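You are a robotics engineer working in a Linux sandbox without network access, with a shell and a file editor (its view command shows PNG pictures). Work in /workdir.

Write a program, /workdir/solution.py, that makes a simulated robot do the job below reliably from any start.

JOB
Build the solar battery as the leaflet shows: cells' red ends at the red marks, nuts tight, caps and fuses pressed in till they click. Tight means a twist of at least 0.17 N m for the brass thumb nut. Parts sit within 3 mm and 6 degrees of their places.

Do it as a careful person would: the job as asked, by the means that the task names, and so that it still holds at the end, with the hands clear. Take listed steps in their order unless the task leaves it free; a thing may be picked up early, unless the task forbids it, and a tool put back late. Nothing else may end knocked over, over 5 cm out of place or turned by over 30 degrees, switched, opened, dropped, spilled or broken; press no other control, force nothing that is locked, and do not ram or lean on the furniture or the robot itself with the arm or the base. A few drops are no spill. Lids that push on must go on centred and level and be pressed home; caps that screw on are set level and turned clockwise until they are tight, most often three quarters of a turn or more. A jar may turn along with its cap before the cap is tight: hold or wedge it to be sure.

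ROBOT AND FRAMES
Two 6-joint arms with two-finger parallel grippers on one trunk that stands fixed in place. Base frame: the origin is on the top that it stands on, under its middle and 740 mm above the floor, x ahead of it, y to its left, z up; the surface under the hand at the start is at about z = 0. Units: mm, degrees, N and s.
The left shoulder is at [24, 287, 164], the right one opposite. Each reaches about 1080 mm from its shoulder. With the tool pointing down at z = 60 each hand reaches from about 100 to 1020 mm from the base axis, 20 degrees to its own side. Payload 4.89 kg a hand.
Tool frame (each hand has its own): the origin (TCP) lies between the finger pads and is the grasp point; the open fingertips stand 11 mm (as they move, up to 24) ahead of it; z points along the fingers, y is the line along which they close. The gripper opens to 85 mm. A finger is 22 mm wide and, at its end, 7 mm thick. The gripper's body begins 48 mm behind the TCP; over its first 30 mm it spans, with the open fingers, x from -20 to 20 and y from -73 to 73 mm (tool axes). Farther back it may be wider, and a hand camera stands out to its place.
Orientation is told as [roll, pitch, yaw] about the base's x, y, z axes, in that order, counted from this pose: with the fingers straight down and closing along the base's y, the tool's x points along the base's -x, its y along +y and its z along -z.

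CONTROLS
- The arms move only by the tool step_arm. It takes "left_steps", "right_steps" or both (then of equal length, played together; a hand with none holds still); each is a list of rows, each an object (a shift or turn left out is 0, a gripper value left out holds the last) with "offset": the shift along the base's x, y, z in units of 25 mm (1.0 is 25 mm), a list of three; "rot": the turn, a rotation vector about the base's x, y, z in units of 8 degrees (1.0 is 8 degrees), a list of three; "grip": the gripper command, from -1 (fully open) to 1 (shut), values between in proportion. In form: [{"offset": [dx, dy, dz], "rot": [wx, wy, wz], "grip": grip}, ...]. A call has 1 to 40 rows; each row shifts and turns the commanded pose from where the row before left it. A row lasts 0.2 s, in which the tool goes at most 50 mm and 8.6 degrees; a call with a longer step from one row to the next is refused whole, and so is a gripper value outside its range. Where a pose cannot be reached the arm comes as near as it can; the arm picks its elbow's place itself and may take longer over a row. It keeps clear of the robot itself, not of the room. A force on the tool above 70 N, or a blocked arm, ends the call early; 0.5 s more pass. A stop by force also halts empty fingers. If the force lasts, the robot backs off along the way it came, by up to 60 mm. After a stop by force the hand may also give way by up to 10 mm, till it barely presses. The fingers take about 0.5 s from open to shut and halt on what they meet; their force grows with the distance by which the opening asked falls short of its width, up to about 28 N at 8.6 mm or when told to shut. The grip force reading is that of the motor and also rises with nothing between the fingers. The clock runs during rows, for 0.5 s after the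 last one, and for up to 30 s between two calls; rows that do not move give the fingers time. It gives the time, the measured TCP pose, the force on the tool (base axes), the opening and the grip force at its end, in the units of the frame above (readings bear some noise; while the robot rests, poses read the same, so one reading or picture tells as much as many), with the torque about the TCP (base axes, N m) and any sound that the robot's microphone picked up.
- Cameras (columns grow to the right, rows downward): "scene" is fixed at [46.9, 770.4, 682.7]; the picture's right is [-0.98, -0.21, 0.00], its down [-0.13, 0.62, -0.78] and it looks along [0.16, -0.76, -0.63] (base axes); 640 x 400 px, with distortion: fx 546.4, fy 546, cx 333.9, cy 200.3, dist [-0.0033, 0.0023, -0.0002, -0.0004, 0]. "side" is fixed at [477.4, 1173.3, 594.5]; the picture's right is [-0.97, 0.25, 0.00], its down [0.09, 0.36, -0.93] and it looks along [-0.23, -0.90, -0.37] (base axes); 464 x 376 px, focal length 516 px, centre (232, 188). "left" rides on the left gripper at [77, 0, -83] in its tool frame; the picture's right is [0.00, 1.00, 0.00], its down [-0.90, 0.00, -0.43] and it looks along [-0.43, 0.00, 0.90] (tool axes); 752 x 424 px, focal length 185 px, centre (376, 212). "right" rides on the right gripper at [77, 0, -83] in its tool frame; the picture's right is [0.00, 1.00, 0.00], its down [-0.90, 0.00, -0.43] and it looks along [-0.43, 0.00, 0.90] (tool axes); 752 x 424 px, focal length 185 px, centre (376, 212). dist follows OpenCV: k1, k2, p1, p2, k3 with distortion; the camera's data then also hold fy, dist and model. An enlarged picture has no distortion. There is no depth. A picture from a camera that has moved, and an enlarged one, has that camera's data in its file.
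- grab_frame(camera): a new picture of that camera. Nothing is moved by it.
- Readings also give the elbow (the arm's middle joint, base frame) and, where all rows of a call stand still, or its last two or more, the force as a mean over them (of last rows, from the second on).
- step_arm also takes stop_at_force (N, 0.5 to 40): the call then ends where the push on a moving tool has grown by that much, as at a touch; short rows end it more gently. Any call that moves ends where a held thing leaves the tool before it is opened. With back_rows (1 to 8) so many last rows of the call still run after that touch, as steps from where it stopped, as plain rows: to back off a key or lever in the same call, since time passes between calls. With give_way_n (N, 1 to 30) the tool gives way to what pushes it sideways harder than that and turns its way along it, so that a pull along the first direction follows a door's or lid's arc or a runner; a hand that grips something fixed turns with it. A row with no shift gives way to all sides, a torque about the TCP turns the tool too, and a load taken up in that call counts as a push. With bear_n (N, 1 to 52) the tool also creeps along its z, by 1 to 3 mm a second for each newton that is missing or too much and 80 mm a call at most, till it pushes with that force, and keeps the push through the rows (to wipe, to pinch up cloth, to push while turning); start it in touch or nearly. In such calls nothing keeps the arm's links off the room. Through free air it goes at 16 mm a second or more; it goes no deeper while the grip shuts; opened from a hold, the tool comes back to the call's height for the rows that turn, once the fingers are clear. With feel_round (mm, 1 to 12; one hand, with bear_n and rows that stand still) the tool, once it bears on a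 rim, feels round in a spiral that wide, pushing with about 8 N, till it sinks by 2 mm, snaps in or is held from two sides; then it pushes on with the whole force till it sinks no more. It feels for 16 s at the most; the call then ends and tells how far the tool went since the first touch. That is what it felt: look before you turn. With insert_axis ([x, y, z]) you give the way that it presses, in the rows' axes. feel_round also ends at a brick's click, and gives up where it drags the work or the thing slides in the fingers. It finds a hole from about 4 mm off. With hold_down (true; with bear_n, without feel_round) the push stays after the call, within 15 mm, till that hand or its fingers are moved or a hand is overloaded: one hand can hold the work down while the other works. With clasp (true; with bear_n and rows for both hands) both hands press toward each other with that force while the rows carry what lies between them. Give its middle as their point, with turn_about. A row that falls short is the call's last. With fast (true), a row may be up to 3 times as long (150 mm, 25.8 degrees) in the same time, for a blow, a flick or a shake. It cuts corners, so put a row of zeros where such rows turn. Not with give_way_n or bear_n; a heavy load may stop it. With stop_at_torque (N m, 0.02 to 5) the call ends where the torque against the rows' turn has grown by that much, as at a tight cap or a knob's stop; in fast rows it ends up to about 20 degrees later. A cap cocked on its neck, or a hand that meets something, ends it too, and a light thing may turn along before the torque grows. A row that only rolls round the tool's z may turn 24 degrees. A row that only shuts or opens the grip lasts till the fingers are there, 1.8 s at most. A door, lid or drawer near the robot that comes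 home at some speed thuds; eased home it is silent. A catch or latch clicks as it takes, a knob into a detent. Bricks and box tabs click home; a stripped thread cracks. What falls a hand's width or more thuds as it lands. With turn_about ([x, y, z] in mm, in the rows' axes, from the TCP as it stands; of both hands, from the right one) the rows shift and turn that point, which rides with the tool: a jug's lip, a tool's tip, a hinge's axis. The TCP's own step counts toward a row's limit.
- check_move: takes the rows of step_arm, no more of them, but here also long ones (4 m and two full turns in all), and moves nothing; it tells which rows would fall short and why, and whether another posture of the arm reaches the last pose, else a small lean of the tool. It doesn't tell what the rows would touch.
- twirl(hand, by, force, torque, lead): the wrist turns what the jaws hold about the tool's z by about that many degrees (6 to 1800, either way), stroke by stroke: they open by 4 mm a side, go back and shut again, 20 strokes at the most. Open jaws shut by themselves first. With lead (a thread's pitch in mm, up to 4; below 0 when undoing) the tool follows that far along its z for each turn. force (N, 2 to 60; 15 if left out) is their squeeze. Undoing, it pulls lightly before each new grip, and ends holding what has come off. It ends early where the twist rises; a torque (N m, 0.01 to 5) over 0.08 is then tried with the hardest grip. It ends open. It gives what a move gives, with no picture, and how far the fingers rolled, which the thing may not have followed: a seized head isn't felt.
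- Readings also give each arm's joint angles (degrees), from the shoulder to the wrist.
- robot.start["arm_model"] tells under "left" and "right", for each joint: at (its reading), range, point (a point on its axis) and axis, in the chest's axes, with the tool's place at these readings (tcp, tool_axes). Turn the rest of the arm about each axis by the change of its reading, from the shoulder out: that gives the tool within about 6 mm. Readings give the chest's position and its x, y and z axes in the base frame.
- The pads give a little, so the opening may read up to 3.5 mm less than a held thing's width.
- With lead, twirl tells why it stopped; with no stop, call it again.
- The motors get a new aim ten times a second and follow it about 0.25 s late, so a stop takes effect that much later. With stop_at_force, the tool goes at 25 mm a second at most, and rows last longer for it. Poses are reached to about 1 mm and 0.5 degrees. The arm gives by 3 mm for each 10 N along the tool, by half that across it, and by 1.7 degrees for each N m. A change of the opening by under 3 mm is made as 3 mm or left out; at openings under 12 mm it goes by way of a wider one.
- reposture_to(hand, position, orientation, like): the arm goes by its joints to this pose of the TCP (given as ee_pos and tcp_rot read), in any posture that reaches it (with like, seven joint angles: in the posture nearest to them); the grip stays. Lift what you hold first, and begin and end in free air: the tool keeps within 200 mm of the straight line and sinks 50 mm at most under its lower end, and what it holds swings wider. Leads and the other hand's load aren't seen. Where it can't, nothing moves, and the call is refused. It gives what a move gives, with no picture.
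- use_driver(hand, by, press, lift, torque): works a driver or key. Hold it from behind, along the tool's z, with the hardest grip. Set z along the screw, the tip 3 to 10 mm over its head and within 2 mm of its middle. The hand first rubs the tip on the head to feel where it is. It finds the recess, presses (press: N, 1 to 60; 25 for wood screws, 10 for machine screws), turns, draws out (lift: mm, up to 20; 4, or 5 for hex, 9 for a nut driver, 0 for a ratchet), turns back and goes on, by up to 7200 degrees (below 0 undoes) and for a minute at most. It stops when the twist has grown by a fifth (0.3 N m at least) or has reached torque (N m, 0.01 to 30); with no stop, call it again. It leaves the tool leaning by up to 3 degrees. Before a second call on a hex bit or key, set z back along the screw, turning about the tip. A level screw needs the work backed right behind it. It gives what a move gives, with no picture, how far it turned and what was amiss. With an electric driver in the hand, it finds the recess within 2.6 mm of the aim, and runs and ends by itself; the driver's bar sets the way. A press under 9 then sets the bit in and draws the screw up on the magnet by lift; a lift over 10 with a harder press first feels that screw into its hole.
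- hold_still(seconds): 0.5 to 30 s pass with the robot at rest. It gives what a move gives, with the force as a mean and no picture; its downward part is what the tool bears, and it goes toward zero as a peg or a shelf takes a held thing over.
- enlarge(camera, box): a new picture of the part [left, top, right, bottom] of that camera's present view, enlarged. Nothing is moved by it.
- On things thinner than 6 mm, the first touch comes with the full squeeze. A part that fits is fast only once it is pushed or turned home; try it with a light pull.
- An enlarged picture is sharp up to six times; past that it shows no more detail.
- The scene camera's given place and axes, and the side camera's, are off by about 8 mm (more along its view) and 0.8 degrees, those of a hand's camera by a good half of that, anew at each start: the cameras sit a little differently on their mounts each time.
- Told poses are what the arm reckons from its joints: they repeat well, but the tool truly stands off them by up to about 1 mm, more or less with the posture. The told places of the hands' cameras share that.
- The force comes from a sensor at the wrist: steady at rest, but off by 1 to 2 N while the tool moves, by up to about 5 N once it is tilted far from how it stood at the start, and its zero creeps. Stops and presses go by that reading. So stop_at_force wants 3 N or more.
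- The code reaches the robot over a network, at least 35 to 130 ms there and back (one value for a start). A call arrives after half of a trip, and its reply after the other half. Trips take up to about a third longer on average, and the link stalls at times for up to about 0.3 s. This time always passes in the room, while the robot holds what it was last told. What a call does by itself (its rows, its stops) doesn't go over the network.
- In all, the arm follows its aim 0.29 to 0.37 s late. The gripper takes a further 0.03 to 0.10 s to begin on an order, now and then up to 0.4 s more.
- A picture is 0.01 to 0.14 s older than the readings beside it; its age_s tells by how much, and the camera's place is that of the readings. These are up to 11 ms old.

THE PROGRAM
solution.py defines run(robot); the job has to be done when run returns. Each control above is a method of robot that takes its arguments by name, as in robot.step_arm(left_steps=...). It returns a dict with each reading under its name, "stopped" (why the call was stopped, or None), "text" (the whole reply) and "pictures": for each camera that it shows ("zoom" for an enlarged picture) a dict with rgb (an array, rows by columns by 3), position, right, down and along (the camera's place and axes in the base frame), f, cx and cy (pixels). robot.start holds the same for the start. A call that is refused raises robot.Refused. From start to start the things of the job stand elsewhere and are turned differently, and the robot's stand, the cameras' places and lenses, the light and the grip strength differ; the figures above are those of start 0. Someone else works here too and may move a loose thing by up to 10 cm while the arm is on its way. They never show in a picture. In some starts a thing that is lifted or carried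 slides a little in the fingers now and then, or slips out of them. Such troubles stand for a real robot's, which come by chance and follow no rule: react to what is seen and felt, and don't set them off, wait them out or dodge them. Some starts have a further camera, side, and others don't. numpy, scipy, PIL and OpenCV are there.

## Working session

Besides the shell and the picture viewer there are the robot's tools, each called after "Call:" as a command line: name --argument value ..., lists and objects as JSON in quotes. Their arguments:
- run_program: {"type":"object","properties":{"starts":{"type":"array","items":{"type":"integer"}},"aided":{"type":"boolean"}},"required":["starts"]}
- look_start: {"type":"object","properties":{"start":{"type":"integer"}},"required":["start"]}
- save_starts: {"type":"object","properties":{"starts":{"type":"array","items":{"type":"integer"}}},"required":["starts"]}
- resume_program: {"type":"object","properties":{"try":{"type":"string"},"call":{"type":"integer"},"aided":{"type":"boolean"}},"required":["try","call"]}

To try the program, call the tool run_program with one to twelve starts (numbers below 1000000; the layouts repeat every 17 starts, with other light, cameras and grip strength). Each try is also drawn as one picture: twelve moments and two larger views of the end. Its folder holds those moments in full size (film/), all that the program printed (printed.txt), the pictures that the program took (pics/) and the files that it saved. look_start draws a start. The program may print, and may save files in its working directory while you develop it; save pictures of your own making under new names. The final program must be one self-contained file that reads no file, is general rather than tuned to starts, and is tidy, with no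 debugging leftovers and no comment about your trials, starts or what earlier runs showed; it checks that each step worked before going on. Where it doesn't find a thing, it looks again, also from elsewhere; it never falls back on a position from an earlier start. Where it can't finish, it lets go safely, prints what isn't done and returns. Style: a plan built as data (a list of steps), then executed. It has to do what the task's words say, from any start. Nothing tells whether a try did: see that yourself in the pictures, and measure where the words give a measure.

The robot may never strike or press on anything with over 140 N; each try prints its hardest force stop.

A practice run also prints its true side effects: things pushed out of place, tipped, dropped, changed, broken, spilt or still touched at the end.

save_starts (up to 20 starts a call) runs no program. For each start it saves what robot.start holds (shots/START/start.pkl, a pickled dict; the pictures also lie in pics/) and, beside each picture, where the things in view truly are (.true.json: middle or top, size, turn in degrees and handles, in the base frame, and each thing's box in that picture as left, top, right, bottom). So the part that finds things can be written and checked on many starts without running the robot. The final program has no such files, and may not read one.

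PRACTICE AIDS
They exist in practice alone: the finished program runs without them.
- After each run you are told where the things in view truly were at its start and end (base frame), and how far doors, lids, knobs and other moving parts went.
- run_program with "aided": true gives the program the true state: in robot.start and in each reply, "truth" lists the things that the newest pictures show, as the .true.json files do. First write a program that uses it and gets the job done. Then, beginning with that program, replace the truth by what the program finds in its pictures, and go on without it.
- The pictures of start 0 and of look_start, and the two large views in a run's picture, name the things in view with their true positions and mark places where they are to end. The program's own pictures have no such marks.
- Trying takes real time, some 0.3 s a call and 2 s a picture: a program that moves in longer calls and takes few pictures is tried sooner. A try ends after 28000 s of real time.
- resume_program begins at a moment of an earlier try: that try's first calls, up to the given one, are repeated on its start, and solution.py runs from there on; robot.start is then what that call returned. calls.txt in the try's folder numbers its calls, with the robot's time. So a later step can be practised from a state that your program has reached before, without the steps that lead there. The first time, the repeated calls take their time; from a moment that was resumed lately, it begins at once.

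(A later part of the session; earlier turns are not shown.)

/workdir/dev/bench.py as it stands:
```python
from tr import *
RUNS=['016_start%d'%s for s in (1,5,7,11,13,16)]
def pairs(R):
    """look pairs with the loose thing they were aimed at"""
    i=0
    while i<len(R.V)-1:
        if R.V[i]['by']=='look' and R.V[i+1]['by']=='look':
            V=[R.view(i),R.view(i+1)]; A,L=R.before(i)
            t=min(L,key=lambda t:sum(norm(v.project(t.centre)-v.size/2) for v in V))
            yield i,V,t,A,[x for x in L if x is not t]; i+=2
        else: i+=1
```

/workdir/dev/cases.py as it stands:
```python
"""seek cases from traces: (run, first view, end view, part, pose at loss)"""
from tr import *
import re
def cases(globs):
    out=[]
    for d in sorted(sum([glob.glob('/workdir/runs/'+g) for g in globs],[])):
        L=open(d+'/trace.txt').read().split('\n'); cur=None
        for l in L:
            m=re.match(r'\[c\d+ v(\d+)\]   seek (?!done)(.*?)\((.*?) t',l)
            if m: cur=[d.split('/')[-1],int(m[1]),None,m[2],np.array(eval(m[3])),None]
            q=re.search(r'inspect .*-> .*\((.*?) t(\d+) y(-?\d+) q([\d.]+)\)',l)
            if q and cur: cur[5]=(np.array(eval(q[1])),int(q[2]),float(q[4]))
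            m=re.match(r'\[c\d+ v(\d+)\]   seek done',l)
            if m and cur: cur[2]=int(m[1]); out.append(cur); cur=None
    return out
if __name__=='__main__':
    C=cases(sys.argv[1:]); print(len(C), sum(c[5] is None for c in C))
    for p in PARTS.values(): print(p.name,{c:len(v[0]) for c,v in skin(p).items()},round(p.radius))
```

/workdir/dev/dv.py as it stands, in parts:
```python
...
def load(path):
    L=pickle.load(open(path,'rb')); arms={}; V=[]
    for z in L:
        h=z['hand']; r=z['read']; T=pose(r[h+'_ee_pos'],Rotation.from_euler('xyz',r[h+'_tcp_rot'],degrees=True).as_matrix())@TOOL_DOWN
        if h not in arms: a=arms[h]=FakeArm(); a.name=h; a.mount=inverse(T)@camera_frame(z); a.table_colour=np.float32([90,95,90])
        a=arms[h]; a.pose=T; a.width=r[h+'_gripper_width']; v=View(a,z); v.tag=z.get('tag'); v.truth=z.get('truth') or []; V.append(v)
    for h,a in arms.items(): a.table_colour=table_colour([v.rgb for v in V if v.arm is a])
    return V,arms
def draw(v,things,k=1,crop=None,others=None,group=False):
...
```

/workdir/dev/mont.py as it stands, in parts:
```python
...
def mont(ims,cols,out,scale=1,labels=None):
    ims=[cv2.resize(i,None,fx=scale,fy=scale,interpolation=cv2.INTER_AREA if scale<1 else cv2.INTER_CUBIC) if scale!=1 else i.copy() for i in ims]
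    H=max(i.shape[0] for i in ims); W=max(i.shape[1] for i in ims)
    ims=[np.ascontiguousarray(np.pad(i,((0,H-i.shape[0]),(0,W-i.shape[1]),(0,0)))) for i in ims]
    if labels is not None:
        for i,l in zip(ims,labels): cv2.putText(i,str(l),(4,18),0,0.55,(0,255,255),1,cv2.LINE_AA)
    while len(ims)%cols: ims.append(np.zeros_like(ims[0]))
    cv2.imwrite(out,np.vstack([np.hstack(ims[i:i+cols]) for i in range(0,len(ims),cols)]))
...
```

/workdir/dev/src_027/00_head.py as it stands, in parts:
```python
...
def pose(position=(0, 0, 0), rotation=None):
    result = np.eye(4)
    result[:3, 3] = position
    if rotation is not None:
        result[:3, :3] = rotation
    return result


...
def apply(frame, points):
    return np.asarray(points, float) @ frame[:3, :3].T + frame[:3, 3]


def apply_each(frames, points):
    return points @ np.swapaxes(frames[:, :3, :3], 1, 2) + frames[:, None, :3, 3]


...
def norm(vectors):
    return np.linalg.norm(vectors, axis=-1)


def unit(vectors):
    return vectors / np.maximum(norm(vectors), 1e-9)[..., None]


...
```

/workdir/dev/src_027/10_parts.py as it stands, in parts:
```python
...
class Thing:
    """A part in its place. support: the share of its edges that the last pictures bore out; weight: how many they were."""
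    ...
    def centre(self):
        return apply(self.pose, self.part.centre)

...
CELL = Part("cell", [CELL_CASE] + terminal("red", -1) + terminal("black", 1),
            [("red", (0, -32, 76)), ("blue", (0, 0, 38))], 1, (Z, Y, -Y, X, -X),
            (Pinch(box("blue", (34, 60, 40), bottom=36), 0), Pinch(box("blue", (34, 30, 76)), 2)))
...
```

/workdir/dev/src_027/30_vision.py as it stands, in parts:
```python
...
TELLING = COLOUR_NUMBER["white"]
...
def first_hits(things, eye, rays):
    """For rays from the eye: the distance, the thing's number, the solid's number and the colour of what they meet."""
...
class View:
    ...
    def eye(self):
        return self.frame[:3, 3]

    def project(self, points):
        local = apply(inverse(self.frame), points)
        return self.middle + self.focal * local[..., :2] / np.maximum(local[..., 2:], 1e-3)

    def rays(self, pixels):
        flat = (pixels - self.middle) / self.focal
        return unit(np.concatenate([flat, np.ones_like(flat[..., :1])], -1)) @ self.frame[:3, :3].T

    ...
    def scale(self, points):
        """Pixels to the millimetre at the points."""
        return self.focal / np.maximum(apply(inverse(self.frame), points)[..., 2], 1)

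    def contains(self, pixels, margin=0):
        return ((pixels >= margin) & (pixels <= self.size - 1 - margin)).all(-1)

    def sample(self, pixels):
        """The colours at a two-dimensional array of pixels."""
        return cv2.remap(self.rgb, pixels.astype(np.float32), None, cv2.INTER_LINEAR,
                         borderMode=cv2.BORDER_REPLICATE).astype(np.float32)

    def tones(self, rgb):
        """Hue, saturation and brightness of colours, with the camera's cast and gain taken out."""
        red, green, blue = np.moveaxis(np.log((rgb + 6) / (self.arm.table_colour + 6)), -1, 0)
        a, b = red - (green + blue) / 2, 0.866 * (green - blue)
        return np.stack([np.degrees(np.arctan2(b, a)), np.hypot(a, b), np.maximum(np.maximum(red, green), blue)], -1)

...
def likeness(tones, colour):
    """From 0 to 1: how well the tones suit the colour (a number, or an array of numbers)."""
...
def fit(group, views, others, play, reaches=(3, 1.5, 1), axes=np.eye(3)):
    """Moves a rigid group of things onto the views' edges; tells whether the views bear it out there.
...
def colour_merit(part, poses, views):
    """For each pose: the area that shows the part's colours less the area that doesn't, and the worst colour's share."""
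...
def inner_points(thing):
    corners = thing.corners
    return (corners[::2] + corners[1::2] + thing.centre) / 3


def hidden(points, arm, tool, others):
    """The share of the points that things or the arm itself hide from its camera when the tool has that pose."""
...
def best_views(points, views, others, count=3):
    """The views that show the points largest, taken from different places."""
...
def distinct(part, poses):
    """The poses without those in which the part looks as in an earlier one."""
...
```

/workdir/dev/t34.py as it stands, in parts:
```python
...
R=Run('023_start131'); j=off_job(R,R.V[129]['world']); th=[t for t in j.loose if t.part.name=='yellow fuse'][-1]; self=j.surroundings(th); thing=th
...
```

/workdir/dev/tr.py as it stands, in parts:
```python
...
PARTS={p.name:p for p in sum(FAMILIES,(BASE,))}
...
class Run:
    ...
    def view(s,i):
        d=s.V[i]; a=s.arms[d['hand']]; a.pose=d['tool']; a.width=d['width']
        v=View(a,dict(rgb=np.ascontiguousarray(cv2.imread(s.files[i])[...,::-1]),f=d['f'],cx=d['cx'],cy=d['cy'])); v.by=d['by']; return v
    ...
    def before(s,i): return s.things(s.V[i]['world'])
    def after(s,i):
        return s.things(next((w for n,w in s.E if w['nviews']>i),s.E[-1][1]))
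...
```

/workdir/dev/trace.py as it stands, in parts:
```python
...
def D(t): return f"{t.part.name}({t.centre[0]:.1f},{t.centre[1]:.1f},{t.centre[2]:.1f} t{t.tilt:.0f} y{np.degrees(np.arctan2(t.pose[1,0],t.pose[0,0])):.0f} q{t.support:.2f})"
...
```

```bash
cd /workdir/dev; cat > hunt.py <<'E'
class Remainder:
    """A view in which what the known things hide, or account for, counts neither for nor against a colour."""

    def __init__(self, view, known):
        self.view, self.eye, self.project, self.contains = view, view.eye, view.project, view.contains
        pixels = 4.0 * np.moveaxis(np.mgrid[:view.size[1] // 4, :view.size[0] // 4][::-1], 0, -1)
        depth, _, _, colour = first_hits(known + [view.hand], view.eye, view.rays(pixels).reshape(-1, 3))
        self.depth, colour = np.float32(np.minimum(depth, 9999).reshape(pixels.shape[:2])), colour.reshape(pixels.shape[:2])
        self.explained = np.zeros_like(self.depth)
        for number in np.unique(colour[colour >= TELLING]):
            near = cv2.dilate(np.float32(colour == number), np.ones((3, 3)))
            self.explained = np.maximum(self.explained, near * likeness(view.tones(view.sample(pixels)), number))

    def likeness_at(self, points, colour):
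        pixels = np.float32(self.project(points) / 4)
        depth, explained = (cv2.remap(each, pixels, None, cv2.INTER_NEAREST, borderMode=cv2.BORDER_REPLICATE) for each in (self.depth, self.explained))
        return np.where(norm(points - self.eye) > depth + 3, 0.5, self.view.likeness_at(points, colour) * (1 - 0.45 * explained))


def hunt(part, views, known, near, reach, dbg=None):
    """The part, lying anyhow within reach of a point, that best explains what the known things don't; or None."""
    chance, remainders = np.random.default_rng(0), [Remainder(view, known) for view in views]
    colour, spot = part.spots[0]
    places = near * [1, 1, 0] + chance.uniform((-reach, -reach, 0), (reach, reach, 130), (300, 300, 3))
    worth = sum(np.where(each.contains(each.project(places)), each.likeness_at(places, colour), 0.5) for each in remainders)
    places = places.reshape(-1, 3)[np.argsort(-worth.ravel())[:3000]]
    poses = np.tile(np.eye(4), (len(places), 1, 1))
    poses[:, :3, :3] = Rotation.random(len(places), chance).as_matrix()
    poses[:, :3, 3] = places - poses[:, :3, :3] @ spot
    merit = colour_merit(part, poses, remainders)[0]
    for count, size in zip((300, 200, 120, 80, 60, 50, 40, 40, 40, 40), (20, 16, 13, 10, 8, 6, 5, 4, 3, 2)):
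        parents = poses[np.argsort(-merit)[:count]]
        steps = chance.normal(0, 1, (count, 12, 6)) * size * np.repeat([(10 + part.radius) / 150, 1], 3)
        steps[:, 0] = 0
        poses = np.repeat(parents, 12, 0)
        centres = apply_each(poses, part.centre[None])[:, 0] + steps[..., :3].reshape(-1, 3)
        poses[:, :3, :3] = Rotation.from_rotvec(steps[..., 3:].reshape(-1, 3), degrees=True).as_matrix() @ poses[:, :3, :3]
        poses[:, :3, 3] = centres - poses[:, :3, :3] @ part.centre
        merit = colour_merit(part, poses, remainders)[0]
        best = merit.reshape(count, 12).argmax(1) + 12 * np.arange(count)
        poses, merit = poses[best], merit[best]
    order = np.argsort(-merit)
    things = [Thing(part, each) for each in distinct(part, poses[order][merit[order] > 0.5 * max(merit.max(), 0)])[:14]]
    for thing in things:
        m0 = colour_merit(part, thing.pose[None], remainders)[0][0]
        chosen = best_views(inner_points(thing), views, known)
        fit([thing], chosen, known, (6, 6, 6, 12, 12, 12), (5, 4, 2.5, 2, 1.5, 1))
        m, sh = colour_merit(part, thing.pose[None], remainders)
        thing.m, thing.sh = m[0], sh[0]
        if dbg is not None: dbg.append((thing, m0))
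    return max(things, key=standing, default=None)
E
cat > t50.py <<'E'
"""hunt benchmark: t50.py which(miss|hit|all) GLOB... -> pickles results"""
from cases import *
exec(open('hunt.py').read())
from multiprocessing import Pool
def one(c):
    run,i0,i1,name,at,found=c; R=Run(run); V=[R.view(i) for i in range(i0,i1)]; A,L=R.before(i0); part=PARTS[name]
    L=[t for t in L if not (t.part is part and norm((t.centre-at)[:2])<25)]
    for v in V: v.rgb
    t0=time.process_time(); dbg=[]; t=hunt(part,V,A+L,at,150,dbg)
    return c,(None if t is None else (t.pose,t.support,t.weight,t.m,t.sh)),time.process_time()-t0,[(x.pose,x.support,x.weight,x.m,x.sh,m0) for x,m0 in dbg]
if __name__=='__main__':
    C=[c for c in cases(sys.argv[2:]) if sys.argv[1]=='all' or (c[5] is None)==(sys.argv[1]=='miss')]
    with Pool(2) as p: res=p.map(one,C,1)
    pickle.dump(res,open('t50.pkl','wb'))
    for k,(c,r,t,dbg) in enumerate(res):
        th=r and Thing(PARTS[c[3]],*r[:3])
        print(k,c[0],c[1],c[2]-c[1],r and D(th)+f' m{r[3]:.0f} sh{r[4]:.2f}',f'{t:.0f}s','' if c[5] is None or not r else f'was d{norm(c[5][0]-th.centre):.0f} t{c[5][1]} q{c[5][2]}')
E
time python3 t50.py miss '02[4-7]_*'
```

```text
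0 025_start10 33 4 cell(459.6,10.5,22.7 t92 y-107 q0.67 w181) m5538 sh0.70 3s 
1 025_start10 52 6 cell(333.2,29.3,20.3 t24 y-2 q0.43 w82) m619 sh0.45 5s 
2 025_start11 80 6 cell(431.7,-99.9,81.1 t0 y-82 q0.61 w405) m6976 sh0.77 4s 
3 025_start13 27 6 cell(325.9,27.0,62.2 t27 y-4 q0.63 w422) m10692 sh0.99 5s 
4 025_start13 103 4 red busbar(269.7,-95.0,79.3 t91 y-10 q0.59 w109) m-35 sh0.36 5s 
5 025_start13 152 4 red busbar(319.5,356.5,10.9 t174 y-138 q0.59 w184) m847 sh0.61 5s 
6 025_start13 254 4 red cap(319.6,-343.0,15.5 t87 y-21 q0.89 w82) m386 sh0.93 2s 
7 025_start13 298 6 black cap(386.0,-117.3,79.2 t59 y-97 q0.39 w52) m351 sh0.69 4s 
8 025_start13 480 6 yellow fuse(276.9,-121.8,90.9 t90 y168 q0.68 w103) m144 sh0.61 3s 
9 025_start16 70 4 clamp bar(518.1,23.3,55.3 t19 y85 q0.39 w224) m2436 sh0.74 6s 
10 025_start16 215 6 thumb nut(487.4,-166.5,2.2 t41 y-25 q0.44 w134) m627 sh0.79 4s 
11 025_start16 257 6 black cap(406.6,-127.2,14.5 t44 y157 q0.45 w62) m758 sh0.92 3s 
12 025_start2 49 6 cell(326.8,-69.7,28.3 t36 y93 q0.27 w156) m-1593 sh0.21 4s 
13 025_start3 27 6 cell(400.4,-52.5,3.0 t7 y-15 q0.30 w155) m-434 sh0.33 4s 
14 025_start3 48 4 cell(321.7,-18.9,53.0 t91 y58 q0.78 w239) m6504 sh0.72 3s 
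15 025_start3 70 4 cell(304.7,-41.4,47.8 t136 y65 q0.67 w132) m7574 sh0.77 3s 
16 025_start3 291 6 green fuse(412.4,-115.7,49.5 t55 y-81 q0.62 w21) m5 sh0.50 2s 
17 025_start3 326 4 None 2s 
18 025_start3 379 6 guard(261.1,38.6,57.4 t95 y-91 q0.18 w58) m1109 sh0.66 7s 
19 025_start4 27 4 cell(423.6,-1.3,41.6 t97 y-138 q0.50 w206) m5558 sh0.69 3s 
20 025_start6 71 4 cell(-2.5,7.0,102.5 t120 y81 q0.35 w103) m3479 sh0.76 2s 
21 025_start6 95 4 cell(1.3,5.1,91.1 t57 y-75 q0.32 w268) m3362 sh0.81 3s 
22 025_start6 360 6 yellow fuse(166.4,-227.4,125.7 t45 y30 q0.58 w16) m-3 sh0.39 2s 
23 025_start6 407 4 guard(340.9,-30.2,47.6 t90 y110 q0.37 w43) m760 sh0.67 5s 
24 025_start7 32 6 cell(395.1,234.5,53.0 t90 y13 q0.63 w230) m7817 sh0.68 4s 
25 025_start8 68 4 red busbar(559.9,-107.3,25.7 t52 y-75 q0.23 w134) m11 sh0.00 4s 
26 025_start8 99 4 None 4s 
27 025_start8 214 4 None 2s 
28 025_start8 275 4 guard(274.6,-51.0,52.8 t33 y-104 q0.35 w112) m1123 sh0.71 5s 
29 026_start135 94 4 guard(319.3,-188.9,45.4 t37 y-4 q0.31 w133) m1629 sh0.84 5s 
30 027_start148 39 6 cell(387.3,-112.6,66.9 t19 y-90 q0.73 w463) m8570 sh0.86 5s 
31 027_start155 107 4 thumb nut(308.9,268.6,14.8 t54 y-8 q0.65 w93) m378 sh0.71 2s 
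real	1m4.073s
user	2m0.512s
sys	0m4.074s
```

```bash
cd /workdir/dev; cat > t51.py <<'E'
"""show results of t50: t51.py cols k..."""
from cases import *
res=pickle.load(open('t50.pkl','rb')); ims=[]; lab=[]
for k in sys.argv[2:]:
    k,_,which=k.partition(':'); c,r,t,dbg=res[int(k)]; R=Run(c[0]); V=[R.view(i) for i in range(c[1],c[2])]; A,L=R.before(c[1])
    th=Thing(PARTS[c[3]],r[0]) if r else None
    v=V[int(which)] if which else V[-2]
    ims.append(draw(v,[th] if th else [],1,others=A+[th])); lab.append(f'{k} {c[3]} q{r[1] if r else 0:.2f}')
mont(ims,int(sys.argv[1]),'/workdir/view/m.png',0.62,lab)
E
python3 t51.py 4 0 1 2 3 12 13 14 15 19 20 24 30 4 5 7 8
```

```text
(no output)
```

View /workdir/view/m.png

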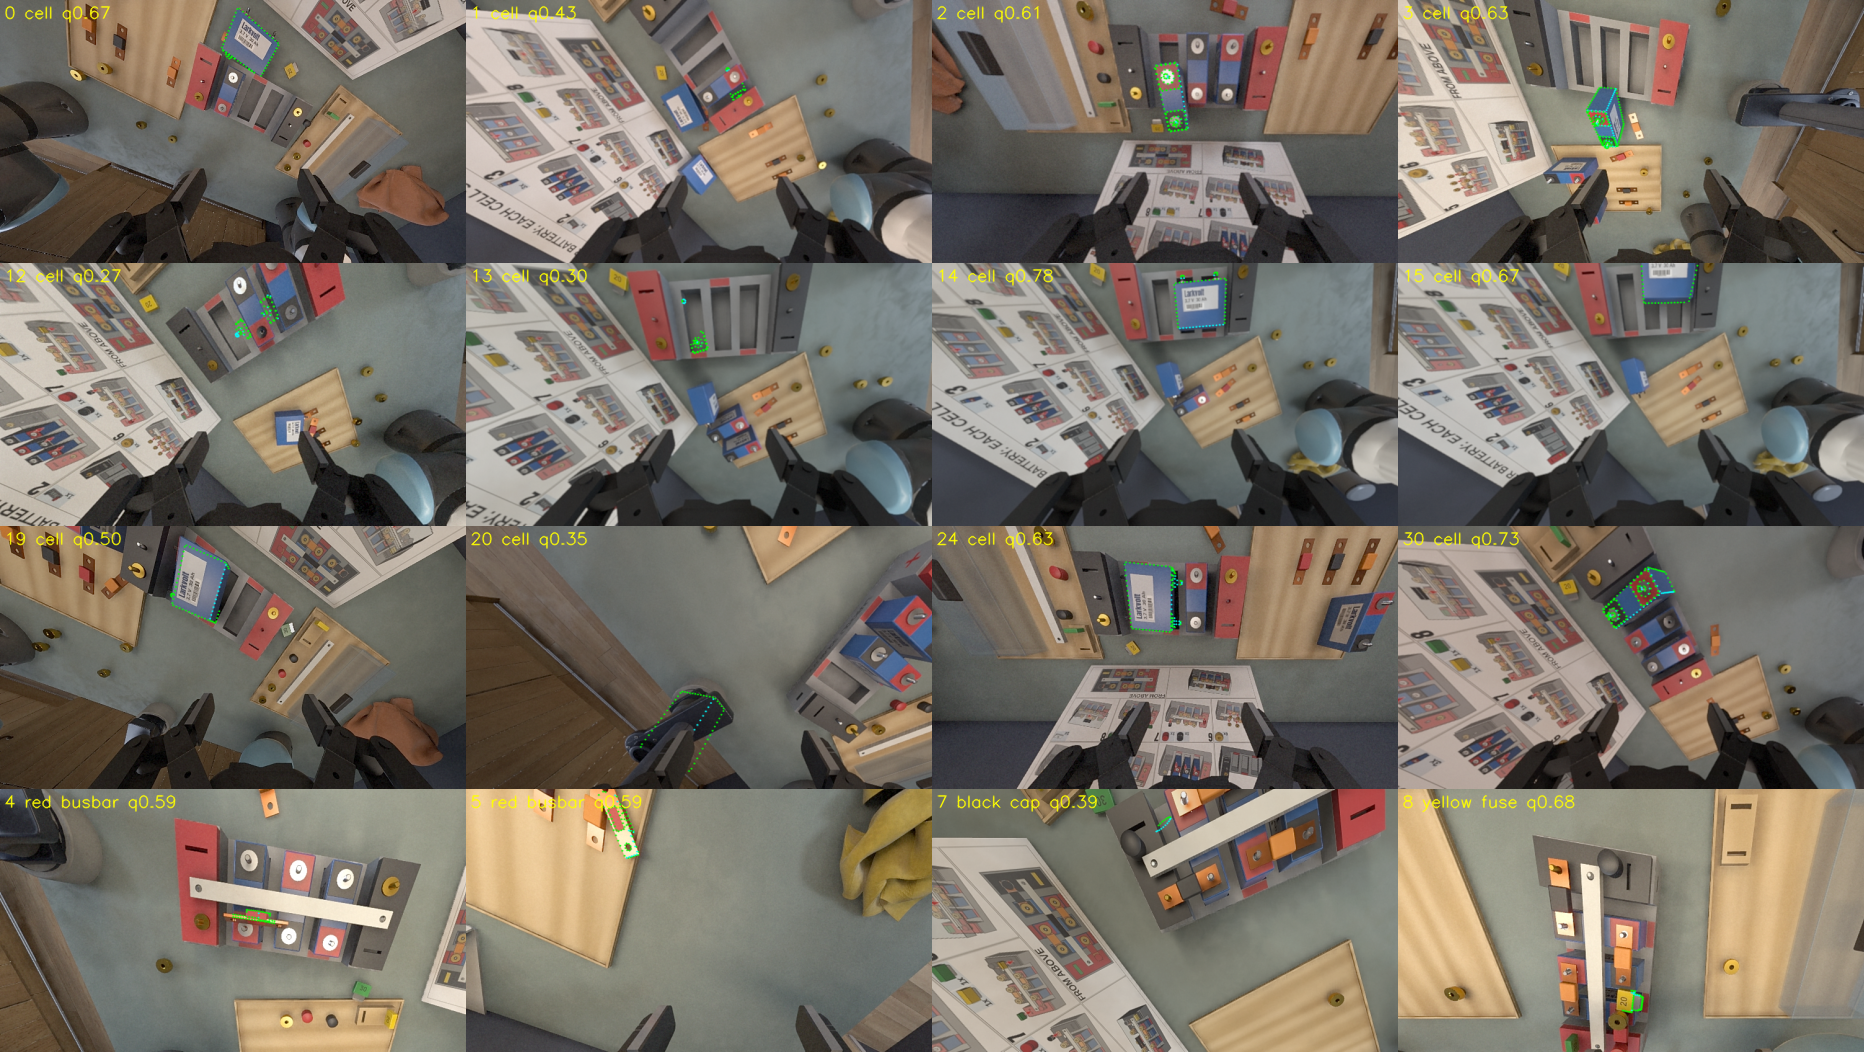

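```bash
cd /workdir/dev; cat > t52.py <<'E'
"""rectify both broad faces of upright cells seen in inspects"""
from cases import *
ims=[]
for run in ['027_start149','027_start150','027_start151','027_start152','027_start153','027_start154']:
    R=Run(run); got={1:None,-1:None}
    for i,d in enumerate(R.V[:50]):
        if d['by']!='look': continue
        v=R.view(i); A,L=R.after(i)
        for t in L:
            if t.part is CELL and t.support>.75 and t.tilt<3:
                for s in (1,-1):
                    c=apply(t.pose,(17*s,0,38)); f=unit(v.eye-c)@t.pose[:3,0]*s
                    if f>.2 and v.contains(v.project(t.corners)).all() and (got[s] is None or f*v.scale(c)>got[s][0]):
                        g=np.array([[(17*s,y,z) for y in np.arange(-55,55,.25)] for z in np.arange(80,-5,-.25)])
                        got[s]=(f*v.scale(c),np.uint8(v.sample(v.project(apply(t.pose,g)))))
    for s in got:
        if got[s]:
            im=np.ascontiguousarray(gam(got[s][1]))
            for y in range(-50,51,10): cv2.line(im,((y+55)*4,0),((y+55)*4,8),(255,255,0),1)
            for z in range(0,81,10): cv2.line(im,(0,(80-z)*4),(8,(80-z)*4),(255,255,0),1)
            cv2.putText(im,str(s),(200,20),0,.7,(0,255,0),2); ims.append(im)
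            w=got[s][1].astype(float); w=w[...,0]; m=w>(np.percentile(w[60:300,60:380],95)+np.percentile(w[60:300,60:380],10))/2
            ys=np.flatnonzero(m[80:260].mean(0)>.3); ys=ys[(ys>30)&(ys<410)]; zs=np.flatnonzero(m[:,100:340].mean(1)>.3); zs=zs[(zs>30)&(zs<310)]
            if len(ys) and len(zs): print(run,s,ys[[0,-1]]/4-55,80-zs[[0,-1]]/4)
mont(ims,4,'/workdir/view/m.png',0.8,['']*len(ims))
E
python3 t52.py
```

```text
Traceback (most recent call last):
  File "/workdir/dev/t52.py", line 25, in <module>
    mont(ims,4,'/workdir/view/m.png',0.8,['']*len(ims))
    ~~~~^^^^^^^^^^^^^^^^^^^^^^^^^^^^^^^^^^^^^^^^^^^^^^^
  File "/workdir/dev/mont.py", line 4, in mont
    H=max(i.shape[0] for i in ims); W=max(i.shape[1] for i in ims)
ValueError: max() iterable argument is empty
```

```bash
cd /workdir/dev; sed -i "s/if d\['by'\]!='look': continue/if i>30: continue/; s/t.support>.75/t.support>.6/; s/f>.2 and/f>.3 and/" t52.py; python3 t52.py
```

```text
027_start149 1 [-34.5  35.5] [64.5  28.75]
027_start150 1 [-34.5  35. ] [65.75 30.  ]
027_start153 1 [-34.75  35.5 ] [64.25 28.  ]
027_start154 1 [-35.    34.75] [64.75 29.25]
```

View /workdir/view/m.png

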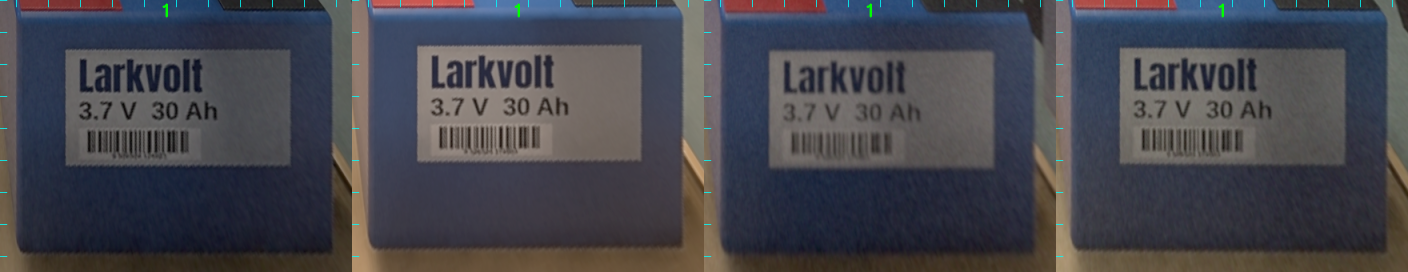

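```bash
cd /workdir/dev; python3 - <<'E'
from cases import *
res=pickle.load(open('t50.pkl','rb'))
for k in (0,14,19,24,3): print(k,res[k][1][0][2,:3].round(2))
ims=[]
for run in ['027_start149','027_start150','027_start151','027_start152','027_start153','027_start154','027_start155','027_start156']:
    R=Run(run); best=None
    for i,d in enumerate(R.V[:60]):
        v=R.view(i); A,L=R.after(i)
        for t in A+L:
            if t.part is CELL and t.tilt<3:
                s=-1; c=apply(t.pose,(17*s,0,50)); f=unit(v.eye-c)@t.pose[:3,0]*s
                if f>.2 and v.contains(v.project(t.corners)).all() and (best is None or f>best[0]) and hidden(c[None],v.arm,v.tool,[x for x in A+L if x is not t])<.5:
                    g=np.array([[(17*s,y,z) for y in np.arange(-55,55,.25)] for z in np.arange(80,-5,-.25)])
                    best=(f,np.uint8(v.sample(v.project(apply(t.pose,g)))))
    if best: ims.append(np.ascontiguousarray(gam(best[1])))
mont(ims,4,'/workdir/view/m.png',0.6,['']*len(ims))
E
```

```text
0 [ 0.99  0.14 -0.04]
14 [-1.    0.   -0.02]
19 [-0.98  0.18 -0.12]
24 [-1.   -0.03  0.01]
3 [-0.   -0.45  0.89]
```

```bash
cd /workdir/dev; cat ed.py; cat t11.py | head -30; cat t18.py | head -30
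```

```text
def sub(f,a,b,n=1):
    f='/workdir/dev/src/'+f if '/' not in f else f
    s=open(f).read(); assert s.count(a)>=1,(f,a); assert n==0 or s.count(a)==1,('many',a); open(f,'w').write(s.replace(a,b))
"""close-look benchmark: every pair -> identify as inspect would"""
from bench import *
res={}
for n in (sys.argv[1:] or RUNS):
    R=Run(n); T=Table([R.view(i) for i in range(next(i for i,v in enumerate(R.V) if v['by']!='sweep'))]); t0=time.process_time()
    for i,V,t,A,L in pairs(R):
        fam=[f for f in FAMILIES if t.part in f]; c=t.centre
        r=identify(fam,V,A+L,lambda v,p:{T.level(v.on_level(p,10))} if norm(v.on_level(p,c[2])-c)<t.part.radius+18 else (),12)
        r=[e for e in r if e.support>SURE+2/e.part.radius and not any(overlap(e,o) for o in L)]
        res[n,i]=[(e.part.name,e.pose,e.support) for e in r]
        D=lambda t:f"{t.part.name}({t.centre[0]:.0f},{t.centre[1]:.0f},{t.centre[2]:.1f} t{t.tilt:.0f} q{t.support:.2f})"
        if len(r)!=1 or r[0].part is not t.part or r[0].support<.6 or norm(r[0].centre-c)>5 or 2<r[0].tilt: print(n[9:],i,D(t),'->',*map(D,r))
    print('cpu',round(time.process_time()-t0))
pickle.dump(res,open('t11.pkl','wb'))
"""survey benchmark against close-look results + truth"""
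from bench import *
import json
D=lambda t:f"{t.part.name}({t.centre[0]:.0f},{t.centre[1]:.0f},{t.centre[2]:.0f} t{t.tilt:.0f} q{t.support:.2f})"
for n in (sys.argv[1:] or RUNS+['015_start0','015_start3','015_start12']):
    R=Run(n); idx=[]
    for i,v in enumerate(R.V):
        if v['by']!='sweep': break
        idx.append(i)
    V=[R.view(i) for i in idx]; w=next(w for e,w in R.E if e=='survey'); A,_=R.things(w); t0=time.process_time()
    T=Table(V); L=identify(FAMILIES,V,A,lambda v,q:{T.level(p)} if (p:=v.on_level(q,10))[0]<T.back-3 and abs(p[1]-A[0].centre[1])<620 else ())
    s=int(n.split('start')[1]); truth=truth_things(sum((json.load(open(f))['things'] for f in glob.glob(f'/workdir/shots/{s%17}/pics/*.true.json')),[]))
    want={p:sum(st.part is p for st in PLAN) for p in PARTS.values() if p is not BASE}
    print(n,'cpu',round(time.process_time()-t0),'back',T.back,len(T.fixtures),'min q',*[round(min([t.support for t in sorted([t for t in L if t.part is p],key=lambda t:-t.support)[:k]]or[0]),2) for p,k in want.items()])
    print('   missed',[D(t) for t in truth if t.part is not BASE and not any(x.part is t.part and norm(x.centre-t.centre)<8 for x in L)],[p.name for p,k in want.items() if sum(t.part is p for t in L)<k])
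    print('   extra',*[D(t) for p,k in want.items() for t in sorted([t for t in L if t.part is p],key=lambda t:-t.support)[k:]])
    print('   odd',*[D(t) for p,k in want.items() for t in sorted([t for t in L if t.part is p],key=lambda t:-t.support)[:k] if t.tilt>3])
```

```bash
cd /workdir/dev; (python3 t11.py > /tmp/t11_old.txt 2>&1 &) ; python3 t18.py > /tmp/t18_old.txt 2>&1; sleep 5; cp t11.pkl /tmp/t11_old.pkl; cat /tmp/t11_old.txt | cut -c1-150; grep -v '^   odd$' /tmp/t18_old.txt | cut -c1-200
```

```text
1 39 yellow fuse(479,213,7.2 t90 q0.50) -> yellow fuse(480,213,5.0 t90 q0.73)
cpu 9
5 24 thumb nut(189,458,8.6 t90 q0.57) -> thumb nut(188,458,10.2 t90 q0.74)
5 38 black cap(423,187,19.2 t90 q0.55) ->
5 42 yellow fuse(505,-114,3.7 t90 q0.55) -> yellow fuse(503,-114,8.4 t107 q0.78)
5 44 green fuse(437,-119,7.8 t112 q0.67) -> green fuse(437,-119,8.0 t109 q0.78)
5 58 black cap(429,-491,12.6 t90 q0.53) ->
cpu 14
7 37 thumb nut(190,414,9.3 t90 q0.66) -> thumb nut(190,414,10.4 t85 q0.79)
7 41 yellow fuse(495,147,3.2 t90 q0.59) -> yellow fuse(495,146,5.6 t90 q0.74)
cpu 17
11 24 thumb nut(188,383,8.3 t90 q0.64) -> thumb nut(188,382,10.6 t90 q0.75)
11 40 clamp bar(550,39,11.3 t90 q0.48) ->
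11 44 yellow fuse(501,-162,3.7 t90 q0.55) -> yellow fuse(501,-163,5.7 t90 q0.66)
11 60 black cap(320,-508,13.0 t90 q0.50) ->
11 62 black cap(329,-561,13.0 t90 q0.49) ->
11 64 black cap(434,-605,12.9 t90 q0.48) ->
cpu 22
13 40 clamp bar(549,66,11.7 t90 q0.46) ->
13 46 green fuse(438,-216,8.2 t106 q0.70) -> green fuse(437,-216,9.4 t107 q0.80)
13 56 clamp bar(371,-315,11.9 t0 q0.48) -> clamp bar(364,-315,11.4 t0 q0.96)
cpu 14
16 42 clamp bar(544,28,12.1 t90 q0.49) ->
16 44 red cap(554,-100,24.1 t101 q0.53) ->
16 46 yellow fuse(492,-165,6.0 t90 q0.55) -> yellow fuse(492,-166,4.6 t90 q0.74)
16 48 black cap(556,-211,20.8 t100 q0.48) ->
16 56 green fuse(449,-260,16.7 t0 q0.46) -> green fuse(448,-260,23.5 t0 q0.89)
cpu 17
016_start1 cpu 31 back 540.0 3 min q 0.78 0.9 0.68 0.87 0.8 0.85 0.66 0.76 0.73 0.75 0.68
   missed [] []
   extra
   odd yellow fuse(478,212,8 t90 q0.68)
016_start5 cpu 26 back 540.0 3 min q 0.9 0.93 0.51 0.73 0.69 0.78 0.58 0.85 0.76 0.69 0.72
   missed [] []
   extra black busbar(241,-551,4 t0 q0.48)
   odd thumb nut(189,458,9 t90 q0.58) green fuse(437,-119,9 t110 q0.69) yellow fuse(504,-115,6 t95 q0.72)
016_start7 cpu 31 back 540.0 3 min q 0.85 0.95 0.67 0.86 0.8 0.83 0.68 0.8 0.7 0.78 0.67
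   missed [] []
   extra
   odd thumb nut(190,414,9 t90 q0.68) yellow fuse(495,147,3 t90 q0.67)
016_start11 cpu 49 back 544.0 3 min q 0.82 0.84 0.64 0.75 0.85 0.85 0.66 0.77 0.65 0.76 0.72
   missed [] []
   extra black cap(433,-607,11 t90 q0.52) black cap(318,-508,10 t90 q0.51) black cap(269,-508,10 t90 q0.47) black cap(309,-562,10 t90 q0.47) black cap(376,-569,11 t90 q0.47)
   odd thumb nut(188,383,9 t90 q0.66) yellow fuse(500,-162,4 t90 q0.72)
016_start13 cpu 29 back 544.0 3 min q 0.79 0.94 0.65 0.78 0.78 0.77 0.78 0.9 0.73 0.78 0.78
   missed [] []
   extra
   odd green fuse(438,-216,9 t108 q0.78)
016_start16 cpu 34 back 540.0 3 min q 0.83 0.91 0.65 0.83 0.84 0.8 0.73 0.8 0.65 0.72 0.66
   missed [] []
   extra
   odd yellow fuse(492,-165,7 t90 q0.66)
015_start0 cpu 24 back 540.0 3 min q 0.79 0.91 0.63 0.84 0.84 0.81 0.82 0.89 0.7 0.77 0.71
   missed [] []
   extra
   odd green fuse(477,-192,2 t90 q0.77) yellow fuse(487,-116,2 t90 q0.71)
015_start3 cpu 30 back 540.0 3 min q 0.85 0.8 0.62 0.88 0.85 0.74 0.77 0.84 0.69 0.78 0.7
   missed [] []
   extra
   odd yellow fuse(488,-186,6 t90 q0.70)
015_start12 cpu 23 back 540.0 3 min q 0.84 0.95 0.64 0.48 0.69 0.65 0.69 0.84 0.74 0.78 0.73
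   missed [] []
   extra black cap(434,100,9 t90 q0.52)
   odd yellow fuse(502,-206,4 t90 q0.73)
```

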